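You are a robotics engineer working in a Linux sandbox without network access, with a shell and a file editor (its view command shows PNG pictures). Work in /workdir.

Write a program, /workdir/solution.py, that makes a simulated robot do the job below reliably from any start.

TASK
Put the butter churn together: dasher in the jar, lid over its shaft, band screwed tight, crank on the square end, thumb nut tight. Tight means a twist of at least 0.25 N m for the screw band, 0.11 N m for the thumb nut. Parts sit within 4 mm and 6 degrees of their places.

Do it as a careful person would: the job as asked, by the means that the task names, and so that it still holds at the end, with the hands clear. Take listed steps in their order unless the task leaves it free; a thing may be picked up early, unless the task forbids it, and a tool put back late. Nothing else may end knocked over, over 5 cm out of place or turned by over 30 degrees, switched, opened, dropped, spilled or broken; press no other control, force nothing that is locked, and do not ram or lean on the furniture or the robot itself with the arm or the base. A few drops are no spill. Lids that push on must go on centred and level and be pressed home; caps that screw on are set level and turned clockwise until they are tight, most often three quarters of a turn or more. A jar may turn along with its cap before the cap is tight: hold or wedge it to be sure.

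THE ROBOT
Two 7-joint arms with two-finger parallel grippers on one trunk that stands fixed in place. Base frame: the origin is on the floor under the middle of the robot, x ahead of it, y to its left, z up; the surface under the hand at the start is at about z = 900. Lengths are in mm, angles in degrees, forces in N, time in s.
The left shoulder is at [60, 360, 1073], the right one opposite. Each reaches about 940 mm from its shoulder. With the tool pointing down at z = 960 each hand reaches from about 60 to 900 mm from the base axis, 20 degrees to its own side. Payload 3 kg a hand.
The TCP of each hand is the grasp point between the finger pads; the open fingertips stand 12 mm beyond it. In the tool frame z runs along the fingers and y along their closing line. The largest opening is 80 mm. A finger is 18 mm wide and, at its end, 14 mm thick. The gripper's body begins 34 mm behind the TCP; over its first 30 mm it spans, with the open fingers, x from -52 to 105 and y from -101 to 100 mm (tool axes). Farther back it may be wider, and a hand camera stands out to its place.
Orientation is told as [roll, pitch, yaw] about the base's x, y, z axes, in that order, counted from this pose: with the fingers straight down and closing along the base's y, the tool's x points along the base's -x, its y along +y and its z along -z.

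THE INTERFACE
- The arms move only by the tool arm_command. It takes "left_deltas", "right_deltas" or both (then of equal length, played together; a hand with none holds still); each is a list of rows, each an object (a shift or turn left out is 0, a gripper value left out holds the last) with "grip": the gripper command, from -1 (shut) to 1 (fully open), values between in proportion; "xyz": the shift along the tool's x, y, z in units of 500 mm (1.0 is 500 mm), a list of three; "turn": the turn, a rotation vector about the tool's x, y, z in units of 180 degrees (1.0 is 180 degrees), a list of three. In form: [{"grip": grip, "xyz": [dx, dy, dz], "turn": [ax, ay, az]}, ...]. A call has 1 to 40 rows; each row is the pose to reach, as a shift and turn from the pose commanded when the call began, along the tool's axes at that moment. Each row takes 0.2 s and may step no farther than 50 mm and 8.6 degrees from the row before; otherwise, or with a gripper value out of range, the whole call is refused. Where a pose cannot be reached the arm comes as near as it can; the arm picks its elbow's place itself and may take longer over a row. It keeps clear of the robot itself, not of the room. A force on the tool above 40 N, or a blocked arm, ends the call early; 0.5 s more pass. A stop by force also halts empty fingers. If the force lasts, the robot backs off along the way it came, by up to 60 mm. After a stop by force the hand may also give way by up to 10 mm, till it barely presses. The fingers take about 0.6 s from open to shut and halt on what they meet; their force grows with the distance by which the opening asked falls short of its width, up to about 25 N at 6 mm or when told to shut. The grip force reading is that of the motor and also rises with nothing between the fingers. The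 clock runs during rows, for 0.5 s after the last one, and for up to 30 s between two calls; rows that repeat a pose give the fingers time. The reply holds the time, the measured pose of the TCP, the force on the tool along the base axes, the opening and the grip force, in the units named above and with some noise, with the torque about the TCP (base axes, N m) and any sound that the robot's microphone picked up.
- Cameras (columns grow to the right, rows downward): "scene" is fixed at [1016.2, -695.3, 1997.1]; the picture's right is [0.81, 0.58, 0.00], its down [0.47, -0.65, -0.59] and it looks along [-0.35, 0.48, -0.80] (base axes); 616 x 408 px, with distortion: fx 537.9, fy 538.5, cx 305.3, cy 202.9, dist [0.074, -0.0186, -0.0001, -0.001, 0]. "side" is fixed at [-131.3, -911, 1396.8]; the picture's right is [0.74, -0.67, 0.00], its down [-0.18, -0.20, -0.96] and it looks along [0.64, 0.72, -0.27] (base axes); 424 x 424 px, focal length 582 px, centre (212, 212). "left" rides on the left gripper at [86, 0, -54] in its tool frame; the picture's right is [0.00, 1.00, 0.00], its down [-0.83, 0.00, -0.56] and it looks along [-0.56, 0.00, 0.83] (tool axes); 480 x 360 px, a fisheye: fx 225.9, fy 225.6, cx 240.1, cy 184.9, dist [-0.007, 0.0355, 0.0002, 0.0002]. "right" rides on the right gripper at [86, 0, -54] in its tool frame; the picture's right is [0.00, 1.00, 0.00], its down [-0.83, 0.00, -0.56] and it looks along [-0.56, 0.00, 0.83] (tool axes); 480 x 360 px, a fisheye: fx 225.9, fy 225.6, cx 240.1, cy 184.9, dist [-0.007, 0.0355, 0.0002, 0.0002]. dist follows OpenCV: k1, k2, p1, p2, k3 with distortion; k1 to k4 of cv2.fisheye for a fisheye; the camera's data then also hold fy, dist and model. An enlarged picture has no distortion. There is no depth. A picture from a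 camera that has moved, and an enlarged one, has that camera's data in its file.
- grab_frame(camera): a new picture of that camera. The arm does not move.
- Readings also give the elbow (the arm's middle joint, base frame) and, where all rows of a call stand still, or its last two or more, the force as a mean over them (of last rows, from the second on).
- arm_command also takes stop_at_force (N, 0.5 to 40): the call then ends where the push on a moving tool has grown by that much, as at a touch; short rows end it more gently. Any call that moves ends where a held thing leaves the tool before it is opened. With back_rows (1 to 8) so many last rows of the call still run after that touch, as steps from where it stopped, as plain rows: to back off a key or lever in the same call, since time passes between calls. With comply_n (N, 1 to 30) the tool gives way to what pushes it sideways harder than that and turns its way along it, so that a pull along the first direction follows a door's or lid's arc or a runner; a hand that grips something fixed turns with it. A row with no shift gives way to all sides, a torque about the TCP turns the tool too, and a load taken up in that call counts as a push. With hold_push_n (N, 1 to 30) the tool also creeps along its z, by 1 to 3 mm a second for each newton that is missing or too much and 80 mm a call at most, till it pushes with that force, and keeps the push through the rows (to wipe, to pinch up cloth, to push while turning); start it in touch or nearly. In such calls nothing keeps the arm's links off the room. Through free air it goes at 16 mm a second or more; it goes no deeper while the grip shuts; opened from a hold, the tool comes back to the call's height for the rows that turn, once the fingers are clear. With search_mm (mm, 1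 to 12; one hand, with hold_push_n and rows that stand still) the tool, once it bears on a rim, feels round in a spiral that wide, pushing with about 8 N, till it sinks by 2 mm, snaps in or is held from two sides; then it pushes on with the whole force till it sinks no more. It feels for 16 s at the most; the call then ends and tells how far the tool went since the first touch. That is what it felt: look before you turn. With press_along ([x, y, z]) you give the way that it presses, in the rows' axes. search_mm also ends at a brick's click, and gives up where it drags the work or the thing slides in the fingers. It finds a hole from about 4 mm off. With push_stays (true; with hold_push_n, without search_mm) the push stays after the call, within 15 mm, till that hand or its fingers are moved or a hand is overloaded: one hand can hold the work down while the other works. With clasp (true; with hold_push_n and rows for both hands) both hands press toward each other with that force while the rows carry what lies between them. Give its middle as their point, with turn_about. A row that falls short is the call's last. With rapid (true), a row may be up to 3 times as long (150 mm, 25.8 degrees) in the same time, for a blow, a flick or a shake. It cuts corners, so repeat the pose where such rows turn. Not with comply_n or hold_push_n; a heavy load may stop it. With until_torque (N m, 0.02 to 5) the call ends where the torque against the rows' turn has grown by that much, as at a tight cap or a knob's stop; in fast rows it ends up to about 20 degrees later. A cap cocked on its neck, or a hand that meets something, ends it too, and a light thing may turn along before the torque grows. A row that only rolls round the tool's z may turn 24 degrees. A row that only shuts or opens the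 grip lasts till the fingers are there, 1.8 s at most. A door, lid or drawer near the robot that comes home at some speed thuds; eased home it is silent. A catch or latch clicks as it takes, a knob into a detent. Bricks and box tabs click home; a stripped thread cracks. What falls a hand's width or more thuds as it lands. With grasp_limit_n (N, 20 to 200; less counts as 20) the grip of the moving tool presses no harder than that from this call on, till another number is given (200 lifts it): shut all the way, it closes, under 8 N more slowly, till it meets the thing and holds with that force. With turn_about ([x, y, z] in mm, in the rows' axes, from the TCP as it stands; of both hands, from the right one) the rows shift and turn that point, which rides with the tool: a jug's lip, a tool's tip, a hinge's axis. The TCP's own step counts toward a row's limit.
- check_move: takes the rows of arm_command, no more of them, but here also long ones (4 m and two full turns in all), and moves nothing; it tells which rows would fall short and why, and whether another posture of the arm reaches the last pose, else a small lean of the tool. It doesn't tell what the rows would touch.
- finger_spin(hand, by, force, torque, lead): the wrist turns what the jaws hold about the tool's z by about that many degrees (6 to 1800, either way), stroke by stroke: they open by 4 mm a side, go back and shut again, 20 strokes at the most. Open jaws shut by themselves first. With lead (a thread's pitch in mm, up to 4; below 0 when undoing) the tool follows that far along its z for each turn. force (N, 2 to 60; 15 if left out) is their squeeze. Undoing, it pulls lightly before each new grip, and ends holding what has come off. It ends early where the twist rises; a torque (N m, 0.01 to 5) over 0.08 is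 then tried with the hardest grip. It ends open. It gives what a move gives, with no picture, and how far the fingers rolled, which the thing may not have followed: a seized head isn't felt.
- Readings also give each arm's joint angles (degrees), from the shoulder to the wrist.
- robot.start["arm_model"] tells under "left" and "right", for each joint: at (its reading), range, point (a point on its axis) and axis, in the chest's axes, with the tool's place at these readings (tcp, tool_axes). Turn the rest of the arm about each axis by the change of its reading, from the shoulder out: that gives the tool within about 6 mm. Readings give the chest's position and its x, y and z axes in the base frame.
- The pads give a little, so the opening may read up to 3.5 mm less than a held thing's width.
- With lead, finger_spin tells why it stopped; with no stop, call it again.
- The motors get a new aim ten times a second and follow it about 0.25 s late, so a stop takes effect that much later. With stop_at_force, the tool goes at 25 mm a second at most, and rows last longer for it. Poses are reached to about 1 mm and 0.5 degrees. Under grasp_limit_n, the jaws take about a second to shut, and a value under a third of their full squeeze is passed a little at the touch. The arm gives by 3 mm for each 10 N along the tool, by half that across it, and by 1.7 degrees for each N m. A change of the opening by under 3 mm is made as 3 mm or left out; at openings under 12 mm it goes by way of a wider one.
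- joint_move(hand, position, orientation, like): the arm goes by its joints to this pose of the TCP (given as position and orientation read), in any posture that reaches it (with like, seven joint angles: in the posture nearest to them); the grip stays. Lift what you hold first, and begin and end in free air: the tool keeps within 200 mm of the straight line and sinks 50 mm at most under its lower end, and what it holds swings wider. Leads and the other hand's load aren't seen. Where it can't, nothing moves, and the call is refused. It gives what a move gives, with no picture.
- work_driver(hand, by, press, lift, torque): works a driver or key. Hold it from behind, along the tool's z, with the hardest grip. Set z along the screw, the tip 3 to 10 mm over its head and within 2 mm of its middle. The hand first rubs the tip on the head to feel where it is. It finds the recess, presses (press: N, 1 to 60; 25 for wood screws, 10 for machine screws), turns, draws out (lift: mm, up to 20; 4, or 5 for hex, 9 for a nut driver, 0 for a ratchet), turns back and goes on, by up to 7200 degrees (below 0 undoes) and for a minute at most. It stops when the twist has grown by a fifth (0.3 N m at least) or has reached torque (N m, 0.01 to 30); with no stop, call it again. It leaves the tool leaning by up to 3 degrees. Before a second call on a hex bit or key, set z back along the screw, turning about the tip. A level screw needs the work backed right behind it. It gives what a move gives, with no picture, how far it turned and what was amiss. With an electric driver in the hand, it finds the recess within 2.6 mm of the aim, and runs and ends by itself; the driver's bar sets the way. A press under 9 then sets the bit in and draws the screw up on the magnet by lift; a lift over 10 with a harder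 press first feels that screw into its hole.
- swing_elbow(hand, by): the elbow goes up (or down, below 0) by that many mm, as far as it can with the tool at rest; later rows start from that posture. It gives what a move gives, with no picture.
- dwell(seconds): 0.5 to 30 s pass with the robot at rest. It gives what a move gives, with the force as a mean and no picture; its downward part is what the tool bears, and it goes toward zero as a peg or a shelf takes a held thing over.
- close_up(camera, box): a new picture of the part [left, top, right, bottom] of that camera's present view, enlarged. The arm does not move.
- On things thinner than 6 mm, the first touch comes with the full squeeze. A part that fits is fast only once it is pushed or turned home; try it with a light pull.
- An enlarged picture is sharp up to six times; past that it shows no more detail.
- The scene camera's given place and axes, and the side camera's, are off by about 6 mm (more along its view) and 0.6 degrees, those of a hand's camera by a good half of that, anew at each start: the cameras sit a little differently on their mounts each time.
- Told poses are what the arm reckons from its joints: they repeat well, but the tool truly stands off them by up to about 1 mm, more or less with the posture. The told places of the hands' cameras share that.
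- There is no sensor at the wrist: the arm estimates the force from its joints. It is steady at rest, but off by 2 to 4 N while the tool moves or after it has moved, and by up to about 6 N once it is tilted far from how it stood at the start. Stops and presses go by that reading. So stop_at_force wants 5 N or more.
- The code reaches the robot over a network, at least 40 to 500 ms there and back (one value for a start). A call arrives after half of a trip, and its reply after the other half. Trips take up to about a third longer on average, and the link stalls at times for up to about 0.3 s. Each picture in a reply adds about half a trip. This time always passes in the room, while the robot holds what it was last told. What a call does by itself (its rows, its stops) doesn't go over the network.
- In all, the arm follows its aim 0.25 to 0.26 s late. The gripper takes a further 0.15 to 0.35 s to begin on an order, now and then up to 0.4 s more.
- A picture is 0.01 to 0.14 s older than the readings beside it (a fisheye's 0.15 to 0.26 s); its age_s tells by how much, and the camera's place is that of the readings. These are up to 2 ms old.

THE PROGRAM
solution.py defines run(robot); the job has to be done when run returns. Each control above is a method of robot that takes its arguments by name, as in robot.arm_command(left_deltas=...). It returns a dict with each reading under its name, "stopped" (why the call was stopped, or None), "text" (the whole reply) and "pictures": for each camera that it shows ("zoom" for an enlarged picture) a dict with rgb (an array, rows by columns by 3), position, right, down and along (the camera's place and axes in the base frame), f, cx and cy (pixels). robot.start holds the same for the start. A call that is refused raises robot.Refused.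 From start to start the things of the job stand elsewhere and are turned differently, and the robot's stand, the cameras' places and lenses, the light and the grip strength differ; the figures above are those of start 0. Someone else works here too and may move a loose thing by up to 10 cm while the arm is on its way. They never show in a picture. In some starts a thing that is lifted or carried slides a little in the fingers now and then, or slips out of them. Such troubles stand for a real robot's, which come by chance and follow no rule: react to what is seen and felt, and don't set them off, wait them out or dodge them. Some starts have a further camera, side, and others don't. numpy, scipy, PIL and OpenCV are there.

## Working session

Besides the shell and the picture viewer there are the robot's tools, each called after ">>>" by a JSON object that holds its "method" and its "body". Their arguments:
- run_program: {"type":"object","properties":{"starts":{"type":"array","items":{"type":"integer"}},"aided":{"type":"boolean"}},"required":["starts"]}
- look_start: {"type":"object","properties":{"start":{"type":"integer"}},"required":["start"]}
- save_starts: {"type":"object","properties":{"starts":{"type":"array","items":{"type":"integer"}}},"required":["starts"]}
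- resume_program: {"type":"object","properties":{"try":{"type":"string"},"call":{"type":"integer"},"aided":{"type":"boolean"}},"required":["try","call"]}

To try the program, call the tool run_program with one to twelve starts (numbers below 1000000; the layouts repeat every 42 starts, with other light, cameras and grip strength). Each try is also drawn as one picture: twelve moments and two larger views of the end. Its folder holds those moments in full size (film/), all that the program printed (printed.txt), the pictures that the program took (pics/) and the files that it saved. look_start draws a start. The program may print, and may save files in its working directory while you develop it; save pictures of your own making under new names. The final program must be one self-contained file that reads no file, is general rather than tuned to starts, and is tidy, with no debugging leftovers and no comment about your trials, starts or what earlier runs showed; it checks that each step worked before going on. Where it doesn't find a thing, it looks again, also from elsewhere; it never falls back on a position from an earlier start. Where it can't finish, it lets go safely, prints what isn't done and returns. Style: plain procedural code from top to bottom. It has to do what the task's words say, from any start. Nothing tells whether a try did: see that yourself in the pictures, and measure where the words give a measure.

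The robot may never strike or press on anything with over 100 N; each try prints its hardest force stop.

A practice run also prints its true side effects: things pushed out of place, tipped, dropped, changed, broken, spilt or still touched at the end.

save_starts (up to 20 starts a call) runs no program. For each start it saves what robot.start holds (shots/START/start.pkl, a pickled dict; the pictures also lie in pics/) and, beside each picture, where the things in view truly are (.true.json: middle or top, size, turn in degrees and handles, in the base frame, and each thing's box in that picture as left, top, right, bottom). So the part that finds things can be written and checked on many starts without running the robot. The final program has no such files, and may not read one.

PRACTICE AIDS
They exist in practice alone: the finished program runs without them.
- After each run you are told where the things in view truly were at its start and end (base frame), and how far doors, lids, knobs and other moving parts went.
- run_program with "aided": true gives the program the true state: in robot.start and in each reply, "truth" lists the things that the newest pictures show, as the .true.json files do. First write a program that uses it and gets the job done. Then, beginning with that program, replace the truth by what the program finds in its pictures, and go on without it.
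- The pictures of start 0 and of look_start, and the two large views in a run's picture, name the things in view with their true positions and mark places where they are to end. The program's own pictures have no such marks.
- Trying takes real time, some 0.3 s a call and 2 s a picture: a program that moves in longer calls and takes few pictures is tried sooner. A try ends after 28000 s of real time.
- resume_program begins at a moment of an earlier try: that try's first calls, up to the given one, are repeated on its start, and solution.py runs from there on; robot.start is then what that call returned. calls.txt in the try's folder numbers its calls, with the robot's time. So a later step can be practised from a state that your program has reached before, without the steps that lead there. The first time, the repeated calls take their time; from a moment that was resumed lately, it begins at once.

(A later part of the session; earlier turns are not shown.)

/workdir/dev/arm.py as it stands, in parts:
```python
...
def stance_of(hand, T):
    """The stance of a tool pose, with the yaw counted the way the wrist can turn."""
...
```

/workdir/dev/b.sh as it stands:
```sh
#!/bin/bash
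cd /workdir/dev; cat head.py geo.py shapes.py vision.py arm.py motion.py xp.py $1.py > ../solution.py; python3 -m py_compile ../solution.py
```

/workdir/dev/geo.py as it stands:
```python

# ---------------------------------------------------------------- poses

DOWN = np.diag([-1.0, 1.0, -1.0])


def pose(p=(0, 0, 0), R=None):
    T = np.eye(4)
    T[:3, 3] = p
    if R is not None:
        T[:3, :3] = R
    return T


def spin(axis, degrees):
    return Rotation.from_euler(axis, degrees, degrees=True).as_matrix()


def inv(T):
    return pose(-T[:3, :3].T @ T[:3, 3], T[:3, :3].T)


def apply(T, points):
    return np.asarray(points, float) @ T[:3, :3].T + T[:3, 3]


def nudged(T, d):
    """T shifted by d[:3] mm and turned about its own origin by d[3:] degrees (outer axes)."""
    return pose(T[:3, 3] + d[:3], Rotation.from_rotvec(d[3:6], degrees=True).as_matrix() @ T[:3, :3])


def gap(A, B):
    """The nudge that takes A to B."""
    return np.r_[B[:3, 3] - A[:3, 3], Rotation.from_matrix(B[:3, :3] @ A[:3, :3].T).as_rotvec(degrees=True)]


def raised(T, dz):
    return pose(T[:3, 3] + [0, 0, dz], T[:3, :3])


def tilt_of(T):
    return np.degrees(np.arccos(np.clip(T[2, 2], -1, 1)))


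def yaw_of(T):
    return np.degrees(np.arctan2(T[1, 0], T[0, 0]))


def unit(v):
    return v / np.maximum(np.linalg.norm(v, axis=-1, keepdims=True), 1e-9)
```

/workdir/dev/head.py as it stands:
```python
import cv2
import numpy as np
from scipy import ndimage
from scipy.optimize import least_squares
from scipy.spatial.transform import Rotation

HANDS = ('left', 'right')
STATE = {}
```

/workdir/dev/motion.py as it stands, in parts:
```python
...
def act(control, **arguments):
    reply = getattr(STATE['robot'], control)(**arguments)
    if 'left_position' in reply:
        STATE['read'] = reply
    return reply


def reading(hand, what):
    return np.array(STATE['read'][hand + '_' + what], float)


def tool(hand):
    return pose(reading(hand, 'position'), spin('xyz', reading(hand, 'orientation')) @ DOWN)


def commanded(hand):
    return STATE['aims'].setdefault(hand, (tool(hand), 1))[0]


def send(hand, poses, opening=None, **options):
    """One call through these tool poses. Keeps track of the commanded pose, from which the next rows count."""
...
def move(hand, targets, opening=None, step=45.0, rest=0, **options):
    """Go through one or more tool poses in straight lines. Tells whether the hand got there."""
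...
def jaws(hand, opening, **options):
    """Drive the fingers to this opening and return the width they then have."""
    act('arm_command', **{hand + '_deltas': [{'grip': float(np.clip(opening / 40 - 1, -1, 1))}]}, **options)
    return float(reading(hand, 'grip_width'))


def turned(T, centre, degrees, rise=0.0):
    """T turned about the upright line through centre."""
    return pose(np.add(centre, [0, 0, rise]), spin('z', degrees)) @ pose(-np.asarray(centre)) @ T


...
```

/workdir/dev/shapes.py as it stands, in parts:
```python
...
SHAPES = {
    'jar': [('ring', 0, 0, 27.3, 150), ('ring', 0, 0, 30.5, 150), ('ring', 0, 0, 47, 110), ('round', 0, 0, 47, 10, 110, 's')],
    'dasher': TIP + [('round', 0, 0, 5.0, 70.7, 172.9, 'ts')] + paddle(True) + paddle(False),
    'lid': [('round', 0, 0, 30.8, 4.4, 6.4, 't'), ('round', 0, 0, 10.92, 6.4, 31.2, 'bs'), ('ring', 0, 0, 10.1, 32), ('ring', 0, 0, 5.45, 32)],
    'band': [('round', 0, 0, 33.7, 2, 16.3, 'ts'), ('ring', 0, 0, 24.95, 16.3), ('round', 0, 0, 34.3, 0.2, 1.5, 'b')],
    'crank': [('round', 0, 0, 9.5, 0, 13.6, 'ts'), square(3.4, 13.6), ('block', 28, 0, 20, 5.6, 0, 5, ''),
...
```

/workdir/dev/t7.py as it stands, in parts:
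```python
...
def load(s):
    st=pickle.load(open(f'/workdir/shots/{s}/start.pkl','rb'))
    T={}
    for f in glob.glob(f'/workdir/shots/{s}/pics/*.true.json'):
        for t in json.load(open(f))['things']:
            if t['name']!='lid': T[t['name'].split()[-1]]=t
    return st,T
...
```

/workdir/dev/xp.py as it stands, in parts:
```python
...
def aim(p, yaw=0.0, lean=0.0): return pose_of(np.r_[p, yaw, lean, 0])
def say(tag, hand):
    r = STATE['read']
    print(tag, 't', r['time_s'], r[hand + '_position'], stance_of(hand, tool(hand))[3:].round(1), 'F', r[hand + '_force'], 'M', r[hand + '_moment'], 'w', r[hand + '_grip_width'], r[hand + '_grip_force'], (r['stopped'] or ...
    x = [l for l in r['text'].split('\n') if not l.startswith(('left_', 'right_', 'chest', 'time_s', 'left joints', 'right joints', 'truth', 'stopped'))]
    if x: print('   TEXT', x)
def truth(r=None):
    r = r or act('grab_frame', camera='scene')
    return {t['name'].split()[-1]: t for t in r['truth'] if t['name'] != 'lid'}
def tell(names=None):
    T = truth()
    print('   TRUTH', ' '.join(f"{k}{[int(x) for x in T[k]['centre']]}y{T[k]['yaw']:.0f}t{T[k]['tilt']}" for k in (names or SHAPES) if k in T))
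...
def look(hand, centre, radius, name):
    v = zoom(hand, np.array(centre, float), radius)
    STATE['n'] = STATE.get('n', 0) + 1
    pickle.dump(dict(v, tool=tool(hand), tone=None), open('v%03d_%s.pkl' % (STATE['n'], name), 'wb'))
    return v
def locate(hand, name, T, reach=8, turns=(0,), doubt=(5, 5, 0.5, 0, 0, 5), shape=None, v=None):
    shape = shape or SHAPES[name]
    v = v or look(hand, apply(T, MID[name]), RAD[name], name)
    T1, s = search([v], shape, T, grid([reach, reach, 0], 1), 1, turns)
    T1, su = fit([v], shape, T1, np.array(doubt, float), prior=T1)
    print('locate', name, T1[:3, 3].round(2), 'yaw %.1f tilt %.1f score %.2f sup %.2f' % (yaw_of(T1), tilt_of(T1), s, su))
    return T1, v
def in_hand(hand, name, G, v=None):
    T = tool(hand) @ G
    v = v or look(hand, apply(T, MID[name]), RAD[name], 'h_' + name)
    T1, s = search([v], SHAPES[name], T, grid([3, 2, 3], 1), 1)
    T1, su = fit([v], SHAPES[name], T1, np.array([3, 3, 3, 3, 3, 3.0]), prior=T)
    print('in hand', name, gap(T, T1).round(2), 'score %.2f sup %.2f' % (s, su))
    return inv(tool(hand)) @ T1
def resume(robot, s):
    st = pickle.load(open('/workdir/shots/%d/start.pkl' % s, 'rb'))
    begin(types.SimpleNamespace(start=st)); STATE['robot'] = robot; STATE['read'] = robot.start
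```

>>> {"method": "resume_program", "body": {"try": "005_start20", "call": 89, "aided": true}}

```text
start 20: the program ran to its end; ended at 154 s after 21 calls; force stops 0; side effects: none; picture: runs/009_start20/film.png
truly, at the start (base frame, mm): churn jar middle [537.0, 13.0, 975.0], turned 52.0 degrees; wooden dasher middle [661.0, 24.0, 999.0], turned 143.0 degrees; churn lid middle [550.0, 129.0, 916.0], turned -97.0 degrees; crank middle [606.0, -314.0, 921.0], turned 20.0 degrees; screw band middle [547.0, -232.0, 908.0], turned 21.0 degrees; thumb nut middle [527.0, -127.0, 907.0], turned 67.0 degrees; measuring cup middle [820.0, 190.0, 926.0], turned -15.0 degrees; sponge middle [800.0, 360.0, 916.0]; mesh strainer middle [770.0, -291.0, 1018.0], turned -38.0 degrees; spoon middle [810.0, 70.0, 909.0], turned 10.0 degrees; lid middle [980.0, 90.0, 1031.0], turned -55.0 degrees; mixing bowl middle [811.0, -324.0, 974.0], turned -90.0 degrees; heavy cream carton middle [980.0, 90.0, 966.0], turned -55.0 degrees; top drawer middle [695.0, 125.0, 778.0], slid to 0.0 (shut 0.0, open 465.0); raisin dish middle [980.0, 210.0, 923.0], turned -90.0 degrees; salt shaker middle [766.0, -444.0, 935.0], turned -90.0 degrees
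truly, at the end (base frame, mm): churn jar middle [537.0, 12.0, 975.0], turned 51.0 degrees; wooden dasher middle [537.0, 11.0, 1006.0], turned 139.0 degrees; churn lid middle [537.0, 12.0, 1061.0], turned -7.0 degrees; crank middle [606.0, -314.0, 921.0], turned 20.0 degrees; screw band middle [537.0, 12.0, 1050.0], turned -11.0 degrees; thumb nut middle [527.0, -127.0, 907.0], turned 67.0 degrees; top drawer middle [695.0, 125.0, 778.0], slid to 0.0 (shut 0.0, open 465.0); measuring cup middle [820.0, 190.0, 926.0], turned -15.0 degrees; spoon middle [810.0, 70.0, 909.0], turned 10.0 degrees; mesh strainer middle [770.0, -291.0, 1018.0], turned -38.0 degrees; sponge middle [800.0, 360.0, 916.0]; mixing bowl middle [811.0, -324.0, 974.0], turned -90.0 degrees
truly, parts that move: top drawer slides from 0 (shut) to 465 (open) mm: 0 at the start, 0 to 0 on the way, 0 at the end; left pantry cupboard door turns from 0 (shut) to 108 (open) degrees: 0 at the start, 0 to 0 on the way, 0 at the end
[  6.5 -29.8   1.7 129.1   1.1  80.7   7.4]
[ 16.   -3.3   2.1 144.9 -77.1  30.3 -64.8]
locate band [ 546.15 -232.89  898.93] yaw -0.0 tilt 0.0 score 0.95 sup 0.98
gripped t 134.3 [544.7, -232.0, 915.5] [149.7 -42.1  -0.2] F [1.3, 2.5, -0.4] M [-0.05, 0.16, 0.03] w 67.9 42.8 
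in hand band [ 0.86 -1.77 -0.98  0.5   0.41 -0.  ] score 0.84 sup 0.86
locate lid [ 537.07   11.02 1045.69] yaw -0.0 tilt 0.5 score 0.73 sup 0.77
in hand band [ 0.19  0.34  0.3   0.3  -0.1  -0.  ] score 0.69 sup 0.87
locate lid [ 536.96   11.09 1045.24] yaw -0.0 tilt 0.5 score 0.67 sup 0.82
over t 141.9 [534.8, 13.6, 1073.3] [175.2 -42.8   0.9] F [1.1, 2.4, -0.3] M [-0.1, 0.1, -0.1] w 67.5 41.7 
seat t 145.0 [534.5, 12.5, 1059.6] [175.  -42.7   0.6] F [1.1, 0.2, 0.7] M [0.21, 0.19, -0.03] w 67.5 41.4 stopped in row 12 (right hand): the force on the tool changed by as much as was asked; the commanded pose now 
band foot [ 0.44 -0.41 -2.83]
   TRUTH jar[537, 12, 975]y52t0 dasher[537, 11, 1006]y139t0 lid[537, 12, 1061]y-7t0 band[537, 12, 1051]y43t0 crank[606, -314, 921]y20t0 nut[527, -127, 907]y67t0
push t 146.8 [534.5, 12.4, 1059.5] [175.  -42.9   0.5] F [0.9, -1.5, 12.0] M [0.12, 0.13, -0.03] w 67.5 41.9 
turn t 149.8 [536.3, 15.1, 1059.3] [121.5 -42.9   0.8] F [-1.2, -0.2, 11.9] M [0.06, 0.13, -0.1] w 67.5 42.1 
   TEXT ["right hand out of reach, approached as far as the arm can: row 11 (row 11: the arm would meet the robot's body; short by 0.0 mm and 1.0 degrees)"]
band foot [-0.42  0.52 -3.12] [ 40.6  19.3  11.1  98.  -43.2  84.4 -56.8]
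   TRUTH jar[538, 12, 975]y51t0 dasher[537, 12, 1006]y139t0 lid[538, 12, 1061]y-7t0 band[538, 12, 1051]y-11t0
dwell t 151.1 [536.4, 15.1, 1059.4] [121.5 -42.9   0.8] F [-0.9, 0.2, 11.2] M [0.07, 0.07, -0.1] w 67.5 42.1 
open t 152.5 [536.5, 15.2, 1059.4] [121.4 -42.9   0.6] F [2.8, 1.1, 0.4] M [0.02, 0.23, -0.1] w 79.8 0.0 
dwell t 153.6 [536.5, 15.2, 1059.4] [121.4 -42.9   0.6] F [2.7, 1.1, 0.4] M [0.03, 0.23, -0.1] w 79.8 0.0 
   TRUTH jar[537, 12, 975]y51t0 dasher[537, 11, 1006]y139t0 lid[537, 12, 1061]y-7t0 band[537, 12, 1050]y-11t0 crank[606, -314, 921]y20t0 nut[527, -127, 907]y67t0
```

```bash
cd /workdir/dev; tail -3 ../runs/009_start20/calls.txt; cat > e8.py <<'EOF'
def run(robot):
    resume(robot, 20)
    STATE['mounts'] = pickle.load(open('/workdir/runs/005_start20/mount.pkl', 'rb'))
    c, G = pickle.load(open('/workdir/runs/009_start20/state.pkl', 'rb'))
    h = 'right'
    move('left', aim([400, 540, 1250], 20))
    T0 = turned(commanded(h), c, 55)
    for k in range(7):
        T = commanded(h); back = stance_of(h, T0)[3] - stance_of(h, T)[3]
        move(h, [turned(T, c, back * i / 6) for i in range(1, 7)]); jaws(h, 0); say('grip', h)
        T0 = commanded(h); down = (T0[:3, :3].T @ [0, 0, -1]).tolist()
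        send(h, [T0] * 4, hold_push_n=12, press_along=down); say('push', h)
        T = commanded(h)
        ok = send(h, [turned(T, c, -5 * i) for i in range(1, 19)], hold_push_n=12, press_along=down, until_torque=0.4); say('turn', h)
        print('band foot', (tool(h) @ G)[:3, 3] - c, reading(h, 'joint angles')); tell(['jar', 'dasher', 'lid', 'band'])
        act('dwell', seconds=0.5); say('dwell', h)
        jaws(h, 80); say('open', h)
        if not ok: break
    tell()
EOF
./b.sh e8
```

```text
108 152.5 s arm_command
109 153.6 s dwell
110 153.8 s grab_frame
```

>>> {"method": "resume_program", "body": {"try": "009_start20", "call": 110, "aided": true}}

```text
start 20: the program ran to its end; ended at 182 s after 16 calls; force stops 0; side effects: none; picture: runs/010_start20/film.png
truly, at the start (base frame, mm): churn jar middle [537.0, 13.0, 975.0], turned 52.0 degrees; wooden dasher middle [661.0, 24.0, 999.0], turned 143.0 degrees; churn lid middle [550.0, 129.0, 916.0], turned -97.0 degrees; crank middle [606.0, -314.0, 921.0], turned 20.0 degrees; screw band middle [547.0, -232.0, 908.0], turned 21.0 degrees; thumb nut middle [527.0, -127.0, 907.0], turned 67.0 degrees; measuring cup middle [820.0, 190.0, 926.0], turned -15.0 degrees; sponge middle [800.0, 360.0, 916.0]; mesh strainer middle [770.0, -291.0, 1018.0], turned -38.0 degrees; spoon middle [810.0, 70.0, 909.0], turned 10.0 degrees; lid middle [980.0, 90.0, 1031.0], turned -55.0 degrees; mixing bowl middle [811.0, -324.0, 974.0], turned -90.0 degrees; heavy cream carton middle [980.0, 90.0, 966.0], turned -55.0 degrees; top drawer middle [695.0, 125.0, 778.0], slid to 0.0 (shut 0.0, open 465.0); raisin dish middle [980.0, 210.0, 923.0], turned -90.0 degrees; salt shaker middle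 [766.0, -444.0, 935.0], turned -90.0 degrees
truly, at the end (base frame, mm): churn jar middle [538.0, 11.0, 975.0], turned 37.0 degrees; wooden dasher middle [537.0, 10.0, 1006.0], turned 124.0 degrees; churn lid middle [538.0, 10.0, 1061.0], turned -22.0 degrees; crank middle [606.0, -314.0, 921.0], turned 20.0 degrees; screw band middle [538.0, 11.0, 1049.0], turned -149.0 degrees; thumb nut middle [527.0, -127.0, 907.0], turned 67.0 degrees; top drawer middle [695.0, 125.0, 778.0], slid to 0.0 (shut 0.0, open 465.0); measuring cup middle [820.0, 190.0, 926.0], turned -15.0 degrees; spoon middle [810.0, 70.0, 909.0], turned 10.0 degrees; mesh strainer middle [770.0, -291.0, 1018.0], turned -38.0 degrees; mixing bowl middle [811.0, -324.0, 974.0], turned -90.0 degrees
truly, parts that move: top drawer slides from 0 (shut) to 465 (open) mm: 0 at the start, 0 to 0 on the way, 0 at the end; left pantry cupboard door turns from 0 (shut) to 108 (open) degrees: 0 at the start, 0 to 0 on the way, 0 at the end
grip t 161.9 [533.7, 12.5, 1053.1] [176.4 -42.5   0.9] F [1.5, 2.5, 1.3] M [-0.09, 0.23, -0.04] w 68.2 42.4 
push t 163.3 [533.7, 12.5, 1053.0] [176.4 -42.6   0.9] F [1.5, 0.8, 13.2] M [-0.2, 0.31, -0.03] w 68.2 42.6 
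turn t 167.5 [536.8, 15.0, 1052.0] [ 86.2 -42.4   0.8] F [-0.6, 1.6, 8.6] M [-0.05, 0.15, 0.1] w 68.2 43.2 
band foot [ -1.97   1.07 -10.45] [ 39.5  34.5  11.2  73.2 -30.3 108.4 -35.5]
   TRUTH jar[537, 12, 975]y50t0 dasher[536, 12, 1006]y138t0 lid[537, 12, 1061]y-8t0 band[537, 12, 1049]y-98t0
dwell t 168.8 [536.8, 15.0, 1052.0] [ 86.1 -42.4   0.6] F [-1.3, 1.6, 8.6] M [-0.04, 0.08, 0.11] w 68.2 42.9 
open t 170.5 [536.8, 15.0, 1052.0] [ 86.1 -42.4   0.7] F [1.5, 1.7, 0.0] M [-0.01, 0.06, 0.09] w 80.1 0.1 
grip t 175.3 [533.8, 10.6, 1047.8] [176.7 -42.2   0.8] F [1.4, 3.5, 0.1] M [-0.07, 0.23, -0.13] w 68.2 43.5 
push t 176.7 [533.7, 11.7, 1047.6] [177.  -42.5   1.1] F [2.7, 4.9, 11.5] M [-0.4, 0.26, -0.13] w 68.2 42.6 
turn t 179.7 [535.7, 13.2, 1047.0] [126.5 -42.    0.6] F [-1.2, 1.6, 0.7] M [0.08, 0.02, -0.07] w 67.9 42.9 stopped in row 11 (right hand): the torque grew by the amount asked; the commanded pose is now the measured on
band foot [ -0.83  -1.1  -15.47] [ 35.2  17.5  16.3 102.7 -45.9  79.2 -58.1]
   TRUTH jar[538, 11, 975]y37t0 dasher[537, 10, 1006]y124t0 lid[538, 10, 1061]y-22t0 band[538, 11, 1049]y-149t0
dwell t 180.9 [535.7, 13.2, 1046.9] [126.5 -42.    0.6] F [-1.0, 1.2, 0.5] M [0.09, 0.06, -0.07] w 67.9 42.9 
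open t 182.0 [535.7, 13.2, 1047.0] [126.5 -42.    0.6] F [-0.2, 0.9, 0.5] M [0.09, 0.07, -0.08] w 80.1 0.1 
   TRUTH jar[538, 11, 975]y37t0 dasher[537, 10, 1006]y124t0 lid[538, 10, 1061]y-22t0 band[538, 11, 1049]y-149t0 crank[606, -314, 921]y20t0 nut[527, -127, 907]y67t0
```

```bash
cd /workdir/dev; cat > e9.py <<'EOF'
def tl(names):
    T = truth(STATE['read'])
    print('   truth', ' '.join(f"{k}{[int(x) for x in T[k]['centre']]}y{T[k]['yaw']:.0f}t{T[k]['tilt']}" for k in (names or SHAPES) if k in T))
def run(robot):
    resume(robot, 20)
    STATE['mounts'] = pickle.load(open('/workdir/runs/005_start20/mount.pkl', 'rb'))
    h = 'right'
    print(truth()['band'])
    move(h, raised(tool(h), 10), rest=1); say('up', h)
    L, v = locate(h, 'lid', pose([537, 11, 1044.5]), doubt=(3, 3, 3, 1, 1, 0), shape=SHAPES['lid'][1:])
    B, v = locate(h, 'band', pose([537, 11, 1041]), doubt=(3, 3, 3, 1, 1, 0), v=v)
    c = B[:3, 3]
    g = aim([c[0], c[1], 1041 + 13], 160, -42) @ pose([0, 0, -3])
    move(h, g); jaws(h, 0); say('grip', h)
    T = commanded(h)
    for dz in (2, 4, 6):
        move(h, raised(T, -dz), rest=2); say('push %d' % dz, h)
    T = commanded(h)
    STATE['aims'][h] = (raised(g, -6), 6); T = commanded(h)
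    for a in range(3, 40, 3):
        STATE['aims'][h] = (turned(T, c, -a + 3), 6)
        send(h, [turned(T, c, -a)] * 3); say('turn %d' % a, h); tl(['jar', 'band']) 
        if a % 9 == 0: tell(['jar', 'band'])
    jaws(h, 80); say('open', h); act('dwell', seconds=0.5); say('dwell', h)
    tell()
    look(h, c, 50, 'end')
EOF
./b.sh e9
```

```text
(no output)
```

>>> {"method": "resume_program", "body": {"try": "010_start20", "call": 126, "aided": true}}

```text
start 20: the program ran to its end; ended at 211 s after 29 calls; force stops 0; side effects: none; picture: runs/011_start20/film.png
truly, at the start (base frame, mm): churn jar middle [537.0, 13.0, 975.0], turned 52.0 degrees; wooden dasher middle [661.0, 24.0, 999.0], turned 143.0 degrees; churn lid middle [550.0, 129.0, 916.0], turned -97.0 degrees; crank middle [606.0, -314.0, 921.0], turned 20.0 degrees; screw band middle [547.0, -232.0, 908.0], turned 21.0 degrees; thumb nut middle [527.0, -127.0, 907.0], turned 67.0 degrees; measuring cup middle [820.0, 190.0, 926.0], turned -15.0 degrees; sponge middle [800.0, 360.0, 916.0]; mesh strainer middle [770.0, -291.0, 1018.0], turned -38.0 degrees; spoon middle [810.0, 70.0, 909.0], turned 10.0 degrees; lid middle [980.0, 90.0, 1031.0], turned -55.0 degrees; mixing bowl middle [811.0, -324.0, 974.0], turned -90.0 degrees; heavy cream carton middle [980.0, 90.0, 966.0], turned -55.0 degrees; top drawer middle [695.0, 125.0, 778.0], slid to 0.0 (shut 0.0, open 465.0); raisin dish middle [980.0, 210.0, 923.0], turned -90.0 degrees; salt shaker middle [766.0, -444.0, 935.0], turned -90.0 degrees
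truly, at the end (base frame, mm): churn jar middle [537.0, 11.0, 975.0], turned 36.0 degrees; wooden dasher middle [537.0, 10.0, 1006.0], turned 124.0 degrees; churn lid middle [537.0, 10.0, 1061.0], turned -22.0 degrees; crank middle [606.0, -314.0, 921.0], turned 20.0 degrees; screw band middle [537.0, 11.0, 1049.0], turned 172.0 degrees; thumb nut middle [527.0, -127.0, 907.0], turned 67.0 degrees; top drawer middle [695.0, 125.0, 778.0], slid to 0.0 (shut 0.0, open 465.0); measuring cup middle [820.0, 190.0, 926.0], turned -15.0 degrees; spoon middle [810.0, 70.0, 909.0], turned 10.0 degrees; mesh strainer middle [770.0, -291.0, 1018.0], turned -38.0 degrees; mixing bowl middle [811.0, -324.0, 974.0], turned -90.0 degrees
truly, parts that move: top drawer slides from 0 (shut) to 465 (open) mm: 0 at the start, 0 to 0 on the way, 0 at the end
t0
turn 9 t 194.7 [535.7, 11.7, 1055.5] [150.9 -42.4  -0.2] F [2.0, 2.4, 21.3] M [-0.38, 0.5, -0.12] w 67.9 43.2 
   truth jar[538, 11, 975]y36t0 band[538, 11, 1049]y-158t0
   TRUTH jar[538, 11, 975]y36t0 band[538, 11, 1049]y-158t0
turn 12 t 196.1 [535.8, 11.7, 1055.4] [148.1 -42.3  -0.2] F [1.5, 2.5, 20.7] M [-0.36, 0.44, -0.05] w 67.9 43.0 
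   truth jar[538, 11, 975]y36t0 band[537, 11, 1049]y-161t0
turn 15 t 197.3 [535.8, 11.8, 1055.4] [144.9 -42.3  -0.2] F [2.5, 3.1, 20.8] M [-0.38, 0.52, -0.16] w 67.9 43.2 
   truth jar[538, 11, 975]y36t0 band[537, 10, 1049]y-164t0
turn 18 t 198.6 [535.9, 11.9, 1055.4] [142.1 -42.2  -0.2] F [3.0, 3.4, 21.9] M [-0.34, 0.34, -0.13] w 67.9 43.1 
   truth jar[537, 11, 975]y36t0 band[537, 11, 1049]y-167t0
   TRUTH jar[537, 11, 975]y36t0 band[537, 11, 1049]y-167t0
turn 21 t 200.0 [536.0, 11.9, 1055.3] [139.2 -42.2  -0.2] F [2.2, 2.0, 22.1] M [-0.18, 0.47, -0.05] w 67.9 42.5 
   truth jar[537, 11, 975]y36t0 band[537, 11, 1049]y-170t0
turn 24 t 201.2 [536.1, 12.0, 1055.3] [135.9 -42.1  -0.2] F [1.2, 1.9, 22.1] M [-0.14, 0.4, 0.02] w 67.9 42.8 
   truth jar[537, 11, 975]y36t0 band[537, 11, 1049]y-173t0
turn 27 t 202.4 [536.1, 12.0, 1055.3] [133.  -41.9  -0.2] F [1.4, 2.9, 21.2] M [-0.36, 0.31, -0.04] w 67.9 42.9 
   truth jar[537, 11, 975]y36t0 band[537, 11, 1049]y-176t0
   TRUTH jar[537, 11, 975]y36t0 band[537, 11, 1049]y-176t0
turn 30 t 203.8 [536.2, 11.8, 1055.1] [130.1 -42.   -0.2] F [2.5, 2.4, 18.5] M [-0.26, 0.43, -0.08] w 67.9 43.1 
   truth jar[537, 11, 975]y36t0 band[537, 11, 1049]y-179t0
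turn 33 t 205.1 [536.2, 11.9, 1055.1] [127.1 -41.9  -0.1] F [0.5, 0.7, 19.0] M [-0.13, 0.35, 0.26] w 67.9 42.3 
   truth jar[537, 11, 975]y36t0 band[537, 11, 1049]y178t0
turn 36 t 206.3 [536.3, 11.9, 1055.1] [124.  -41.7  -0.1] F [1.1, 1.9, 18.4] M [-0.27, 0.42, 0.02] w 67.9 42.6 
   truth jar[537, 11, 975]y36t0 band[537, 11, 1049]y175t0
   TRUTH jar[537, 11, 975]y36t0 band[537, 11, 1049]y175t0
turn 39 t 207.7 [536.4, 12.0, 1055.1] [120.9 -41.8  -0.1] F [1.4, 2.0, 17.8] M [-0.25, 0.53, -0.06] w 67.9 42.9 
   truth jar[537, 11, 975]y36t0 band[537, 11, 1049]y172t0
open t 209.2 [536.4, 11.9, 1055.1] [120.9 -41.8  -0.1] F [1.4, 1.7, 0.2] M [-0.08, 0.27, -0.11] w 80.1 0.1 
dwell t 210.3 [536.4, 11.9, 1055.2] [120.9 -41.8  -0.1] F [1.3, 1.7, 0.2] M [-0.06, 0.26, -0.1] w 80.1 0.1 
   TRUTH jar[537, 11, 975]y36t0 dasher[537, 10, 1006]y124t0 lid[537, 10, 1061]y-22t0 band[537, 11, 1049]y172t0 crank[606, -314, 921]y20t0 nut[527, -127, 907]y67t0
```

```bash
cd /workdir/dev; head -16 ../runs/011_start20/printed.txt | cut -c1-250; cat >> xp.py <<'EOF'
def tl(names=None):
    T = truth(STATE['read'])
    print('   truth', ' '.join(f"{k}{[int(x) for x in T[k]['centre']]}y{T[k]['yaw']:.0f}t{T[k]['tilt']}" for k in (names or SHAPES) if k in T))
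EOF
cat > e10.py <<'EOF'
def run(robot):
    resume(robot, 20)
    h = 'right'; c = np.array([537.3, 10.8, 0])
    g = aim([c[0], c[1], 1041 + 13], 175, -42) @ pose([0, 0, -3])
    for k in range(5):
        move(h, raised(commanded(h), 5)); move(h, g); move(h, g); jaws(h, 0); say('grip', h)
        move(h, raised(g, -6)); T = raised(g, -6); say('push', h)
        STATE['aims'][h] = (T, 6)
        ok = send(h, [turned(T, c, -4 * i) for i in range(1, 21)], until_torque=0.4); say('turn', h); tl(['jar', 'band'])
        if not ok: break
        jaws(h, 80); say('open', h); g = raised(g, -0.7)
    act('dwell', seconds=0.5); say('dwell', h); tl(['jar', 'band'])
    T = raised(tool(h), -6)
    STATE['aims'][h] = (tool(h), 6)
    send(h, [T] * 2); say('push', h)
    for a in range(3, 25, 3):
        STATE['aims'][h] = (turned(T, c, -a + 3), 6)
        send(h, [turned(T, c, -a)] * 3); say('turn %d' % a, h); tl(['jar', 'band']) 
    jaws(h, 80); say('open', h)
    tell()
EOF
./b.sh e10
```

```text
{'name': 'screw band', 'centre': [538.0, 11.0, 1049.0], 'size': [69.0, 69.0, 16.0], 'yaw': -149.0, 'tilt': 0, 'foot_top_z': [1041.0, 1057.0]}
up t 183.4 [535.8, 12.8, 1057.0] [126.5 -42.    0.6] F [1.8, 1.5, -1.8] M [-0.13, 0.18, -0.05] w 80.1 0.0 
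locate lid [ 537.53    9.25 1045.15] yaw -0.0 tilt 0.4 score 0.70 sup 0.79
locate band [ 537.34    9.7  1040.15] yaw 0.0 tilt 0.2 score 0.61 sup 0.83
grip t 187.4 [535.2, 10.6, 1056.1] [160.2 -42.3   0.2] F [1.3, 2.8, 0.8] M [0.01, 0.4, -0.16] w 67.9 42.9 
push 2 t 188.6 [535.5, 10.7, 1056.1] [160.2 -42.1   0.3] F [0.7, 2.8, 4.3] M [-0.13, 0.35, -0.1] w 67.9 42.9 
push 4 t 189.8 [535.4, 11.1, 1056.0] [160.4 -42.2   0.5] F [1.7, 2.0, 8.2] M [-0.28, 0.47, -0.11] w 67.9 42.9 
push 6 t 191.1 [535.4, 11.0, 1055.6] [160.  -42.4  -0.2] F [4.1, 3.1, 19.3] M [-0.21, 0.48, 0.01] w 67.9 43.4 
turn 3 t 192.3 [535.6, 11.5, 1055.5] [157.2 -42.4  -0.2] F [3.9, 2.6, 19.7] M [-0.29, 0.47, -0.01] w 67.9 42.5 
   truth jar[538, 11, 975]y36t0 band[538, 11, 1049]y-152t0
turn 6 t 193.5 [535.7, 11.6, 1055.5] [154.  -42.4  -0.2] F [4.1, 3.0, 20.5] M [-0.45, 0.58, -0.15] w 67.9 42.6 
   truth jar[538, 11, 975]y36t0 band[538, 11, 1049]y-155t0
turn 9 t 194.7 [535.7, 11.7, 1055.5] [150.9 -42.4  -0.2] F [2.0, 2.4, 21.3] M [-0.38, 0.5, -0.12] w 67.9 43.2 
   truth jar[538, 11, 975]y36t0 band[538, 11, 1049]y-158t0
   TRUTH jar[538, 11, 975]y36t0 band[538, 11, 1049]y-158t0
turn 12 t 196.1 [535.8, 11.7, 1055.4] [148.1 -42.3  -0.2] F [1.5, 2.5, 20.7] M [-0.36, 0.44, -0.05] w 67.9 43.0 
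```

>>> {"method": "resume_program", "body": {"try": "011_start20", "call": 155, "aided": true}}

```text
start 20: the program ran to its end; ended at 281 s after 39 calls; force stops 0; side effects: none; picture: runs/012_start20/film.png
truly, at the start (base frame, mm): churn jar middle [537.0, 13.0, 975.0], turned 52.0 degrees; wooden dasher middle [661.0, 24.0, 999.0], turned 143.0 degrees; churn lid middle [550.0, 129.0, 916.0], turned -97.0 degrees; crank middle [606.0, -314.0, 921.0], turned 20.0 degrees; screw band middle [547.0, -232.0, 908.0], turned 21.0 degrees; thumb nut middle [527.0, -127.0, 907.0], turned 67.0 degrees; measuring cup middle [820.0, 190.0, 926.0], turned -15.0 degrees; sponge middle [800.0, 360.0, 916.0]; mesh strainer middle [770.0, -291.0, 1018.0], turned -38.0 degrees; spoon middle [810.0, 70.0, 909.0], turned 10.0 degrees; lid middle [980.0, 90.0, 1031.0], turned -55.0 degrees; mixing bowl middle [811.0, -324.0, 974.0], turned -90.0 degrees; heavy cream carton middle [980.0, 90.0, 966.0], turned -55.0 degrees; top drawer middle [695.0, 125.0, 778.0], slid to 0.0 (shut 0.0, open 465.0); raisin dish middle [980.0, 210.0, 923.0], turned -90.0 degrees; salt shaker middle [766.0, -444.0, 935.0], turned -90.0 degrees
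truly, at the end (base frame, mm): churn jar middle [537.0, 13.0, 975.0], turned -25.0 degrees; wooden dasher middle [536.0, 13.0, 1006.0], turned 63.0 degrees; churn lid middle [536.0, 13.0, 1061.0], turned -83.0 degrees; crank middle [606.0, -314.0, 921.0], turned 20.0 degrees; screw band middle [537.0, 13.0, 1046.0], turned -127.0 degrees; thumb nut middle [527.0, -127.0, 907.0], turned 67.0 degrees; top drawer middle [695.0, 125.0, 778.0], slid to 0.0 (shut 0.0, open 465.0); measuring cup middle [820.0, 190.0, 926.0], turned -15.0 degrees; spoon middle [810.0, 70.0, 909.0], turned 10.0 degrees; mesh strainer middle [770.0, -291.0, 1018.0], turned -38.0 degrees; mixing bowl middle [811.0, -324.0, 974.0], turned -90.0 degrees
truly, parts that move: top drawer slides from 0 (shut) to 465 (open) mm: 0 at the start, 0 to 0 on the way, 0 at the end
 13.9, 1054.1] [ 95.5 -41.9   0. ] F [0.8, 2.5, 2.2] M [-0.06, 0.01, -0.08] w 80.1 0.1 
grip t 261.9 [535.3, 11.4, 1054.1] [175.1 -41.9   0. ] F [2.4, 3.7, 0.7] M [-0.01, 0.29, -0.16] w 67.9 43.0 
push t 262.7 [535.4, 12.0, 1053.8] [175.3 -42.    0.3] F [1.9, 4.0, 11.8] M [-0.31, 0.38, -0.19] w 67.9 43.5 
turn t 266.9 [535.5, 13.0, 1053.5] [137.4 -42.3   0.1] F [0.9, 0.7, 0.9] M [0.14, 0.18, -0.18] w 67.9 42.8 stopped in row 10 (right hand): the torque grew by the amount asked; the commanded pose is now the measured on
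   truth jar[537, 12, 975]y-2t0 band[537, 12, 1046]y-104t0
dwell t 268.1 [535.5, 13.0, 1053.5] [137.4 -42.3   0.1] F [1.2, 1.8, 0.1] M [0.06, 0.18, -0.14] w 67.9 43.0 
   truth jar[537, 12, 975]y-2t0 band[537, 12, 1046]y-104t0
push t 269.1 [535.5, 13.1, 1053.5] [137.5 -42.3   0.2] F [0.7, -0.3, 12.3] M [-0.03, 0.39, -0.14] w 67.9 43.4 
turn 3 t 270.3 [534.8, 14.3, 1053.5] [135.1 -42.5   0.2] F [-0.7, 0.0, 12.7] M [-0.04, 0.18, 0.0] w 67.9 42.9 
   truth jar[536, 13, 975]y-4t0 band[536, 13, 1046]y-107t0
turn 6 t 271.5 [535.0, 14.7, 1053.5] [132.1 -42.5   0.2] F [1.4, 3.0, 11.2] M [-0.23, 0.26, 0.12] w 67.9 43.7 
   truth jar[537, 13, 975]y-7t0 band[537, 13, 1046]y-109t0
turn 9 t 272.8 [535.1, 14.4, 1053.5] [129.  -42.4   0.2] F [1.6, 2.5, 12.9] M [0.06, 0.29, 0.2] w 67.9 42.5 
   truth jar[537, 13, 975]y-10t0 band[537, 13, 1046]y-113t0
turn 12 t 274.0 [535.7, 14.3, 1053.6] [125.9 -42.4   0.2] F [3.0, 1.8, 13.2] M [-0.13, 0.49, 0.09] w 67.9 43.0 
   truth jar[537, 13, 975]y-13t0 band[537, 13, 1046]y-116t0
turn 15 t 275.2 [535.8, 14.0, 1053.6] [123.2 -42.5   0.3] F [1.2, 1.4, 13.6] M [-0.1, 0.49, 0.15] w 67.9 43.1 
   truth jar[537, 13, 975]y-16t0 band[537, 13, 1046]y-118t0
turn 18 t 276.4 [535.6, 14.4, 1053.5] [120.2 -42.4   0.3] F [-0.9, 0.6, 13.9] M [-0.05, 0.38, 0.13] w 67.9 43.4 
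   truth jar[537, 13, 975]y-19t0 band[537, 13, 1046]y-121t0
turn 21 t 277.7 [535.7, 14.6, 1053.5] [117.3 -42.4   0.3] F [2.0, 0.9, 14.1] M [0.12, 0.49, 0.19] w 67.9 42.8 
   truth jar[537, 13, 975]y-22t0 band[537, 13, 1046]y-124t0
turn 24 t 278.9 [535.7, 14.7, 1053.5] [114.2 -42.4   0.3] F [1.7, 0.0, 13.7] M [0.17, 0.47, 0.29] w 67.9 42.9 
   truth jar[537, 13, 975]y-25t0 band[537, 13, 1046]y-127t0
open t 280.5 [535.7, 14.7, 1053.5] [114.2 -42.3   0.3] F [2.3, 1.1, 1.8] M [0.27, 0.27, 0.03] w 79.8 0.1 
   TRUTH jar[537, 13, 975]y-25t0 dasher[536, 13, 1006]y63t0 lid[536, 13, 1061]y-83t0 band[537, 13, 1046]y-127t0 crank[606, -314, 921]y20t0 nut[527, -127, 907]y67t0
```

```bash
cd /workdir/dev; head -24 ../runs/012_start20/printed.txt | cut -c1-200
```

```text
grip t 216.2 [535.1, 10.7, 1056.4] [174.8 -42.   -0.1] F [0.1, 0.5, 1.4] M [0.05, 0.09, -0.11] w 68.2 42.5 
push t 217.0 [535.1, 10.8, 1056.3] [174.8 -42.2  -0.1] F [0.1, -1.4, 13.3] M [-0.06, 0.16, -0.11] w 68.2 43.0 
turn t 221.6 [536.9, 13.0, 1055.8] [ 95.  -41.9  -0.2] F [-0.4, -2.7, 14.1] M [0.1, 0.44, -0.03] w 68.2 42.8 
   truth jar[538, 11, 975]y36t0 band[538, 11, 1048]y93t0
open t 223.3 [536.9, 12.9, 1055.8] [ 95.1 -41.9  -0.3] F [1.7, 1.1, 1.5] M [0.16, 0.33, 0.0] w 80.1 0.1 
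grip t 229.5 [535.0, 10.5, 1055.2] [175. -42.   0.] F [1.2, 2.3, 0.3] M [-0.14, 0.37, -0.26] w 67.5 43.0 
push t 230.3 [535.0, 10.6, 1055.2] [175. -42.   0.] F [1.5, 0.8, 10.4] M [-0.2, 0.5, -0.27] w 67.5 42.9 
turn t 237.8 [537.0, 13.3, 1054.6] [ 94.5 -42.   -0.4] F [0.0, -1.3, 10.7] M [0.11, 0.14, 0.01] w 67.5 43.2 
   truth jar[537, 11, 975]y36t0 band[538, 11, 1047]y13t0
open t 239.4 [536.9, 13.2, 1054.6] [ 94.4 -42.   -0.5] F [2.4, 1.2, 0.2] M [0.07, 0.25, 0.0] w 79.8 0.1 
grip t 245.7 [535.4, 10.9, 1055.1] [175.  -41.7   0.2] F [1.2, 1.6, 0.3] M [0.01, 0.32, -0.15] w 67.9 42.9 
push t 246.5 [535.4, 11.0, 1055.1] [175.  -41.9   0.2] F [1.2, -0.6, 12.0] M [-0.09, 0.39, -0.15] w 67.9 43.6 
turn t 254.0 [537.0, 13.9, 1054.1] [ 95.6 -41.9   0. ] F [-1.0, 1.6, 12.1] M [-0.11, 0.13, 0.06] w 67.9 42.6 
   truth jar[537, 12, 975]y34t0 band[537, 12, 1046]y-66t0
open t 255.7 [537.0, 13.9, 1054.1] [ 95.5 -41.9   0. ] F [0.8, 2.5, 2.2] M [-0.06, 0.01, -0.08] w 80.1 0.1 
grip t 261.9 [535.3, 11.4, 1054.1] [175.1 -41.9   0. ] F [2.4, 3.7, 0.7] M [-0.01, 0.29, -0.16] w 67.9 43.0 
push t 262.7 [535.4, 12.0, 1053.8] [175.3 -42.    0.3] F [1.9, 4.0, 11.8] M [-0.31, 0.38, -0.19] w 67.9 43.5 
turn t 266.9 [535.5, 13.0, 1053.5] [137.4 -42.3   0.1] F [0.9, 0.7, 0.9] M [0.14, 0.18, -0.18] w 67.9 42.8 stopped in row 10 (right hand): the torque grew by the amount asked; the commanded pose is no
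   truth jar[537, 12, 975]y-2t0 band[537, 12, 1046]y-104t0
dwell t 268.1 [535.5, 13.0, 1053.5] [137.4 -42.3   0.1] F [1.2, 1.8, 0.1] M [0.06, 0.18, -0.14] w 67.9 43.0 
   truth jar[537, 12, 975]y-2t0 band[537, 12, 1046]y-104t0
push t 269.1 [535.5, 13.1, 1053.5] [137.5 -42.3   0.2] F [0.7, -0.3, 12.3] M [-0.03, 0.39, -0.14] w 67.9 43.4 
turn 3 t 270.3 [534.8, 14.3, 1053.5] [135.1 -42.5   0.2] F [-0.7, 0.0, 12.7] M [-0.04, 0.18, 0.0] w 67.9 42.9 
   truth jar[536, 13, 975]y-4t0 band[536, 13, 1046]y-107t0
```

```bash
cd /workdir/dev && tail -1 ../runs/012_start20/calls.txt; cat > e11.py <<'EOF'
def run(robot):
    resume(robot, 20)
    STATE['mounts'] = pickle.load(open('/workdir/runs/005_start20/mount.pkl', 'rb'))
    P, J, D, L = pickle.load(open('/workdir/runs/005_start20/state.pkl', 'rb'))
    z0 = P['band'][2, 3]; print('z0', z0, P['lid'][2, 3])
    h = 'right'; c = np.array([537, 13, 0]); act('grab_frame', camera='scene')
    g = aim([c[0], c[1], 1038 + 14], 160, -42) @ pose([0, 0, -3])
    move(h, raised(tool(h), 10)); move(h, g); move(h, g); jaws(h, 0); say('grip', h)
    T = raised(g, -13); STATE['aims'][h] = (g, 6)
    send(h, [raised(g, -6), T, T]); say('push', h)
    for a in range(4, 17, 4):
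        STATE['aims'][h] = (turned(T, c, -a + 4), 6)
        send(h, [turned(T, c, -a)] * 2); say('turn %d' % a, h); tl(['jar', 'band']) 
    jaws(h, 80); say('open', h); tl(['jar', 'band'])
    move(h, raised(tool(h), 90))
    C = P['crank']; C[2, 3] = z0
    move(h, [aim([580, -250, 1170], 20), aim(C[:3, 3] + [0, 0, 70], 20)], 50, rest=1)
    C, v = locate(h, 'crank', C, doubt=(5, 5, 0.01, 0, 0, 5))
    g = aim(C[:3, 3] + [0, 0, 13.5], yaw_of(C))
    move(h, raised(g, 25), rest=1)
    C, v = locate(h, 'crank', C, doubt=(5, 5, 0.01, 0, 0, 5))
    g = aim(C[:3, 3] + [0, 0, 13.5], yaw_of(C))
    move(h, g, step=10); jaws(h, 0); say('gripped', h)
    G = inv(tool(h)) @ C
    move(h, raised(g, 260), step=30, rest=1)
    G1 = in_hand(h, 'crank', G)
    D = pose([537, 13, z0 + 6.7], spin('z', 63))
    move(h, aim([537, 13, z0 + 204 + 13.5 + 22], 60), rest=1)
    shape = SHAPES['dasher'][:4]
    D, v = locate(h, 'dasher', D, 4, turns=range(-45, 45, 6), doubt=(3, 3, 0.01, 0, 0, 10), shape=shape, v=look(h, apply(D, [0, 0, 185]), 25, 'tip'))
    tl(['dasher', 'crank'])
    goal = pose(apply(D, [0, 0, 172.9]), D[:3, :3]) @ inv(G)
    move(h, raised(goal, 29), rest=1)
    v = look(h, apply(D, [0, 0, 195]), 30, 'tip')
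    D, v = locate(h, 'dasher', D, 2, doubt=(3, 3, 0.01, 0, 0, 10), shape=shape, v=v)
    goal = pose(apply(D, [0, 0, 172.9]), D[:3, :3]) @ inv(G)
    move(h, raised(goal, 27))
    move(h, raised(goal, -3), step=2, stop_at_force=6, rest=1); say('seat', h); print('left', gap(goal, tool(h)))
    tl(['dasher', 'crank']); look(h, apply(D, [0, 0, 185]), 30, 'crank_on')
    pickle.dump((D, G, goal, z0), open('state.pkl', 'wb'))
EOF
./b.sh e11
```

```text
194 280.6 s grab_frame
```

>>> {"method": "resume_program", "body": {"try": "012_start20", "call": 194, "aided": true}}

```text
start 20: the program ran to its end; ended at 316 s after 27 calls; force stops 1, the hardest at 40 N; side effects: none; picture: runs/013_start20/film.png
truly, at the start (base frame, mm): churn jar middle [537.0, 13.0, 975.0], turned 52.0 degrees; wooden dasher middle [661.0, 24.0, 999.0], turned 143.0 degrees; churn lid middle [550.0, 129.0, 916.0], turned -97.0 degrees; crank middle [606.0, -314.0, 921.0], turned 20.0 degrees; screw band middle [547.0, -232.0, 908.0], turned 21.0 degrees; thumb nut middle [527.0, -127.0, 907.0], turned 67.0 degrees; measuring cup middle [820.0, 190.0, 926.0], turned -15.0 degrees; sponge middle [800.0, 360.0, 916.0]; mesh strainer middle [770.0, -291.0, 1018.0], turned -38.0 degrees; spoon middle [810.0, 70.0, 909.0], turned 10.0 degrees; lid middle [980.0, 90.0, 1031.0], turned -55.0 degrees; mixing bowl middle [811.0, -324.0, 974.0], turned -90.0 degrees; heavy cream carton middle [980.0, 90.0, 966.0], turned -55.0 degrees; top drawer middle [695.0, 125.0, 778.0], slid to 0.0 (shut 0.0, open 465.0); raisin dish middle [980.0, 210.0, 923.0], turned -90.0 degrees; salt shaker middle [766.0, -444.0, 935.0], turned -90.0 degrees
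truly, at the end (base frame, mm): churn jar middle [538.0, 16.0, 975.0], turned -37.0 degrees; wooden dasher middle [537.0, 16.0, 1006.0], turned 50.0 degrees; churn lid middle [537.0, 16.0, 1061.0], turned -96.0 degrees; crank middle [606.0, -313.0, 921.0], turned 19.0 degrees; screw band middle [538.0, 16.0, 1046.0], turned -140.0 degrees; thumb nut middle [527.0, -127.0, 907.0], turned 67.0 degrees; measuring cup middle [820.0, 190.0, 926.0], turned -15.0 degrees; spoon middle [810.0, 70.0, 909.0], turned 10.0 degrees; top drawer middle [695.0, 125.0, 778.0], slid to 0.0 (shut 0.0, open 465.0); mesh strainer middle [770.0, -291.0, 1018.0], turned -38.0 degrees
truly, parts that move: top drawer slides from 0 (shut) to 465 (open) mm: 0 at the start, 0 to 0 on the way, 0 at the end; left pantry cupboard door turns from 0 (shut) to 108 (open) degrees: 0 at the start, 0 to 0 on the way, 0 at the end
z0 898.195137956989 900.3309407220039
grip t 286.1 [535.0, 13.8, 1054.6] [159.5 -42.1  -0.3] F [1.2, 2.5, 1.0] M [0.03, 0.2, -0.1] w 67.9 42.6 
push t 287.3 [534.9, 13.8, 1053.5] [159.3 -42.7  -0.5] F [-0.3, -2.5, 24.0] M [-0.17, 0.15, -0.06] w 67.9 43.5 
turn 4 t 288.3 [534.9, 14.4, 1052.8] [156.2 -42.5  -0.6] F [-1.0, 0.1, 21.2] M [-0.07, 0.14, 0.17] w 67.9 42.8 
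   truth jar[537, 14, 975]y-27t0 band[537, 14, 1046]y-130t0
turn 8 t 289.4 [534.8, 16.0, 1052.0] [152.  -42.5  -0.6] F [0.4, 1.5, 18.1] M [0.08, -0.01, 0.16] w 67.9 43.1 
   truth jar[536, 15, 975]y-30t0 band[536, 15, 1046]y-133t0
turn 12 t 290.4 [534.9, 16.6, 1051.7] [147.9 -42.4  -1. ] F [0.0, 3.0, 19.0] M [0.01, -0.05, 0.27] w 67.9 42.7 
   truth jar[537, 16, 975]y-33t0 band[537, 16, 1046]y-136t0
turn 16 t 291.4 [535.7, 16.7, 1051.4] [143.3 -42.3  -1.3] F [3.3, 4.6, 19.9] M [0.0, 0.04, 0.18] w 67.9 42.8 
   truth jar[538, 16, 975]y-37t0 band[538, 16, 1046]y-140t0
open t 293.1 [535.7, 16.7, 1051.3] [143.4 -42.4  -1.3] F [0.5, 1.8, 1.5] M [0.08, 0.15, -0.05] w 79.8 0.0 
   truth jar[538, 16, 975]y-37t0 band[538, 16, 1046]y-140t0
locate crank [ 580.25 -322.47  898.2 ] yaw 19.2 tilt 0.0 score 0.82 sup 0.44
locate crank [ 580.64 -322.52  898.2 ] yaw 19.4 tilt 0.0 score 0.74 sup 0.54
gripped t 303.6 [580.8, -321.9, 912.9] [19.3 -0.1  0. ] F [0.3, 2.0, 0.3] M [-0.2, -0.06, 0.19] w 22.4 0.2 stopped in row 1 (right hand): the force on the tool passed its limit at 40 N (the readings are from after the
   TEXT ['stops so far: 1, the hardest at 40 N']
in hand crank [-1.79 -1.23 -3.17  0.77  0.83 -0.64] score 0.23 sup 0.41
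locate dasher [537.76  16.68 904.9 ] yaw 49.9 tilt 0.0 score 0.44 sup 0.51
   truth dasher[537, 16, 1006]y50t0 crank[606, -313, 921]y19t0
locate dasher [538.34  16.85 904.9 ] yaw 46.8 tilt 0.0 score 0.48 sup 0.59
seat t 315.6 [538.8, 18.2, 1089.5] [46.6 -0.3  0.1] F [-0.4, 0.5, 0.5] M [0.03, -0.01, 0.17] w 22.4 0.1 
   TEXT ['stops so far: 1, the hardest at 40 N']
left [ 0.6   0.72 -3.   -0.08  0.21 -0.07]
   truth dasher[537, 16, 1006]y50t0 crank[606, -313, 921]y19t0
```

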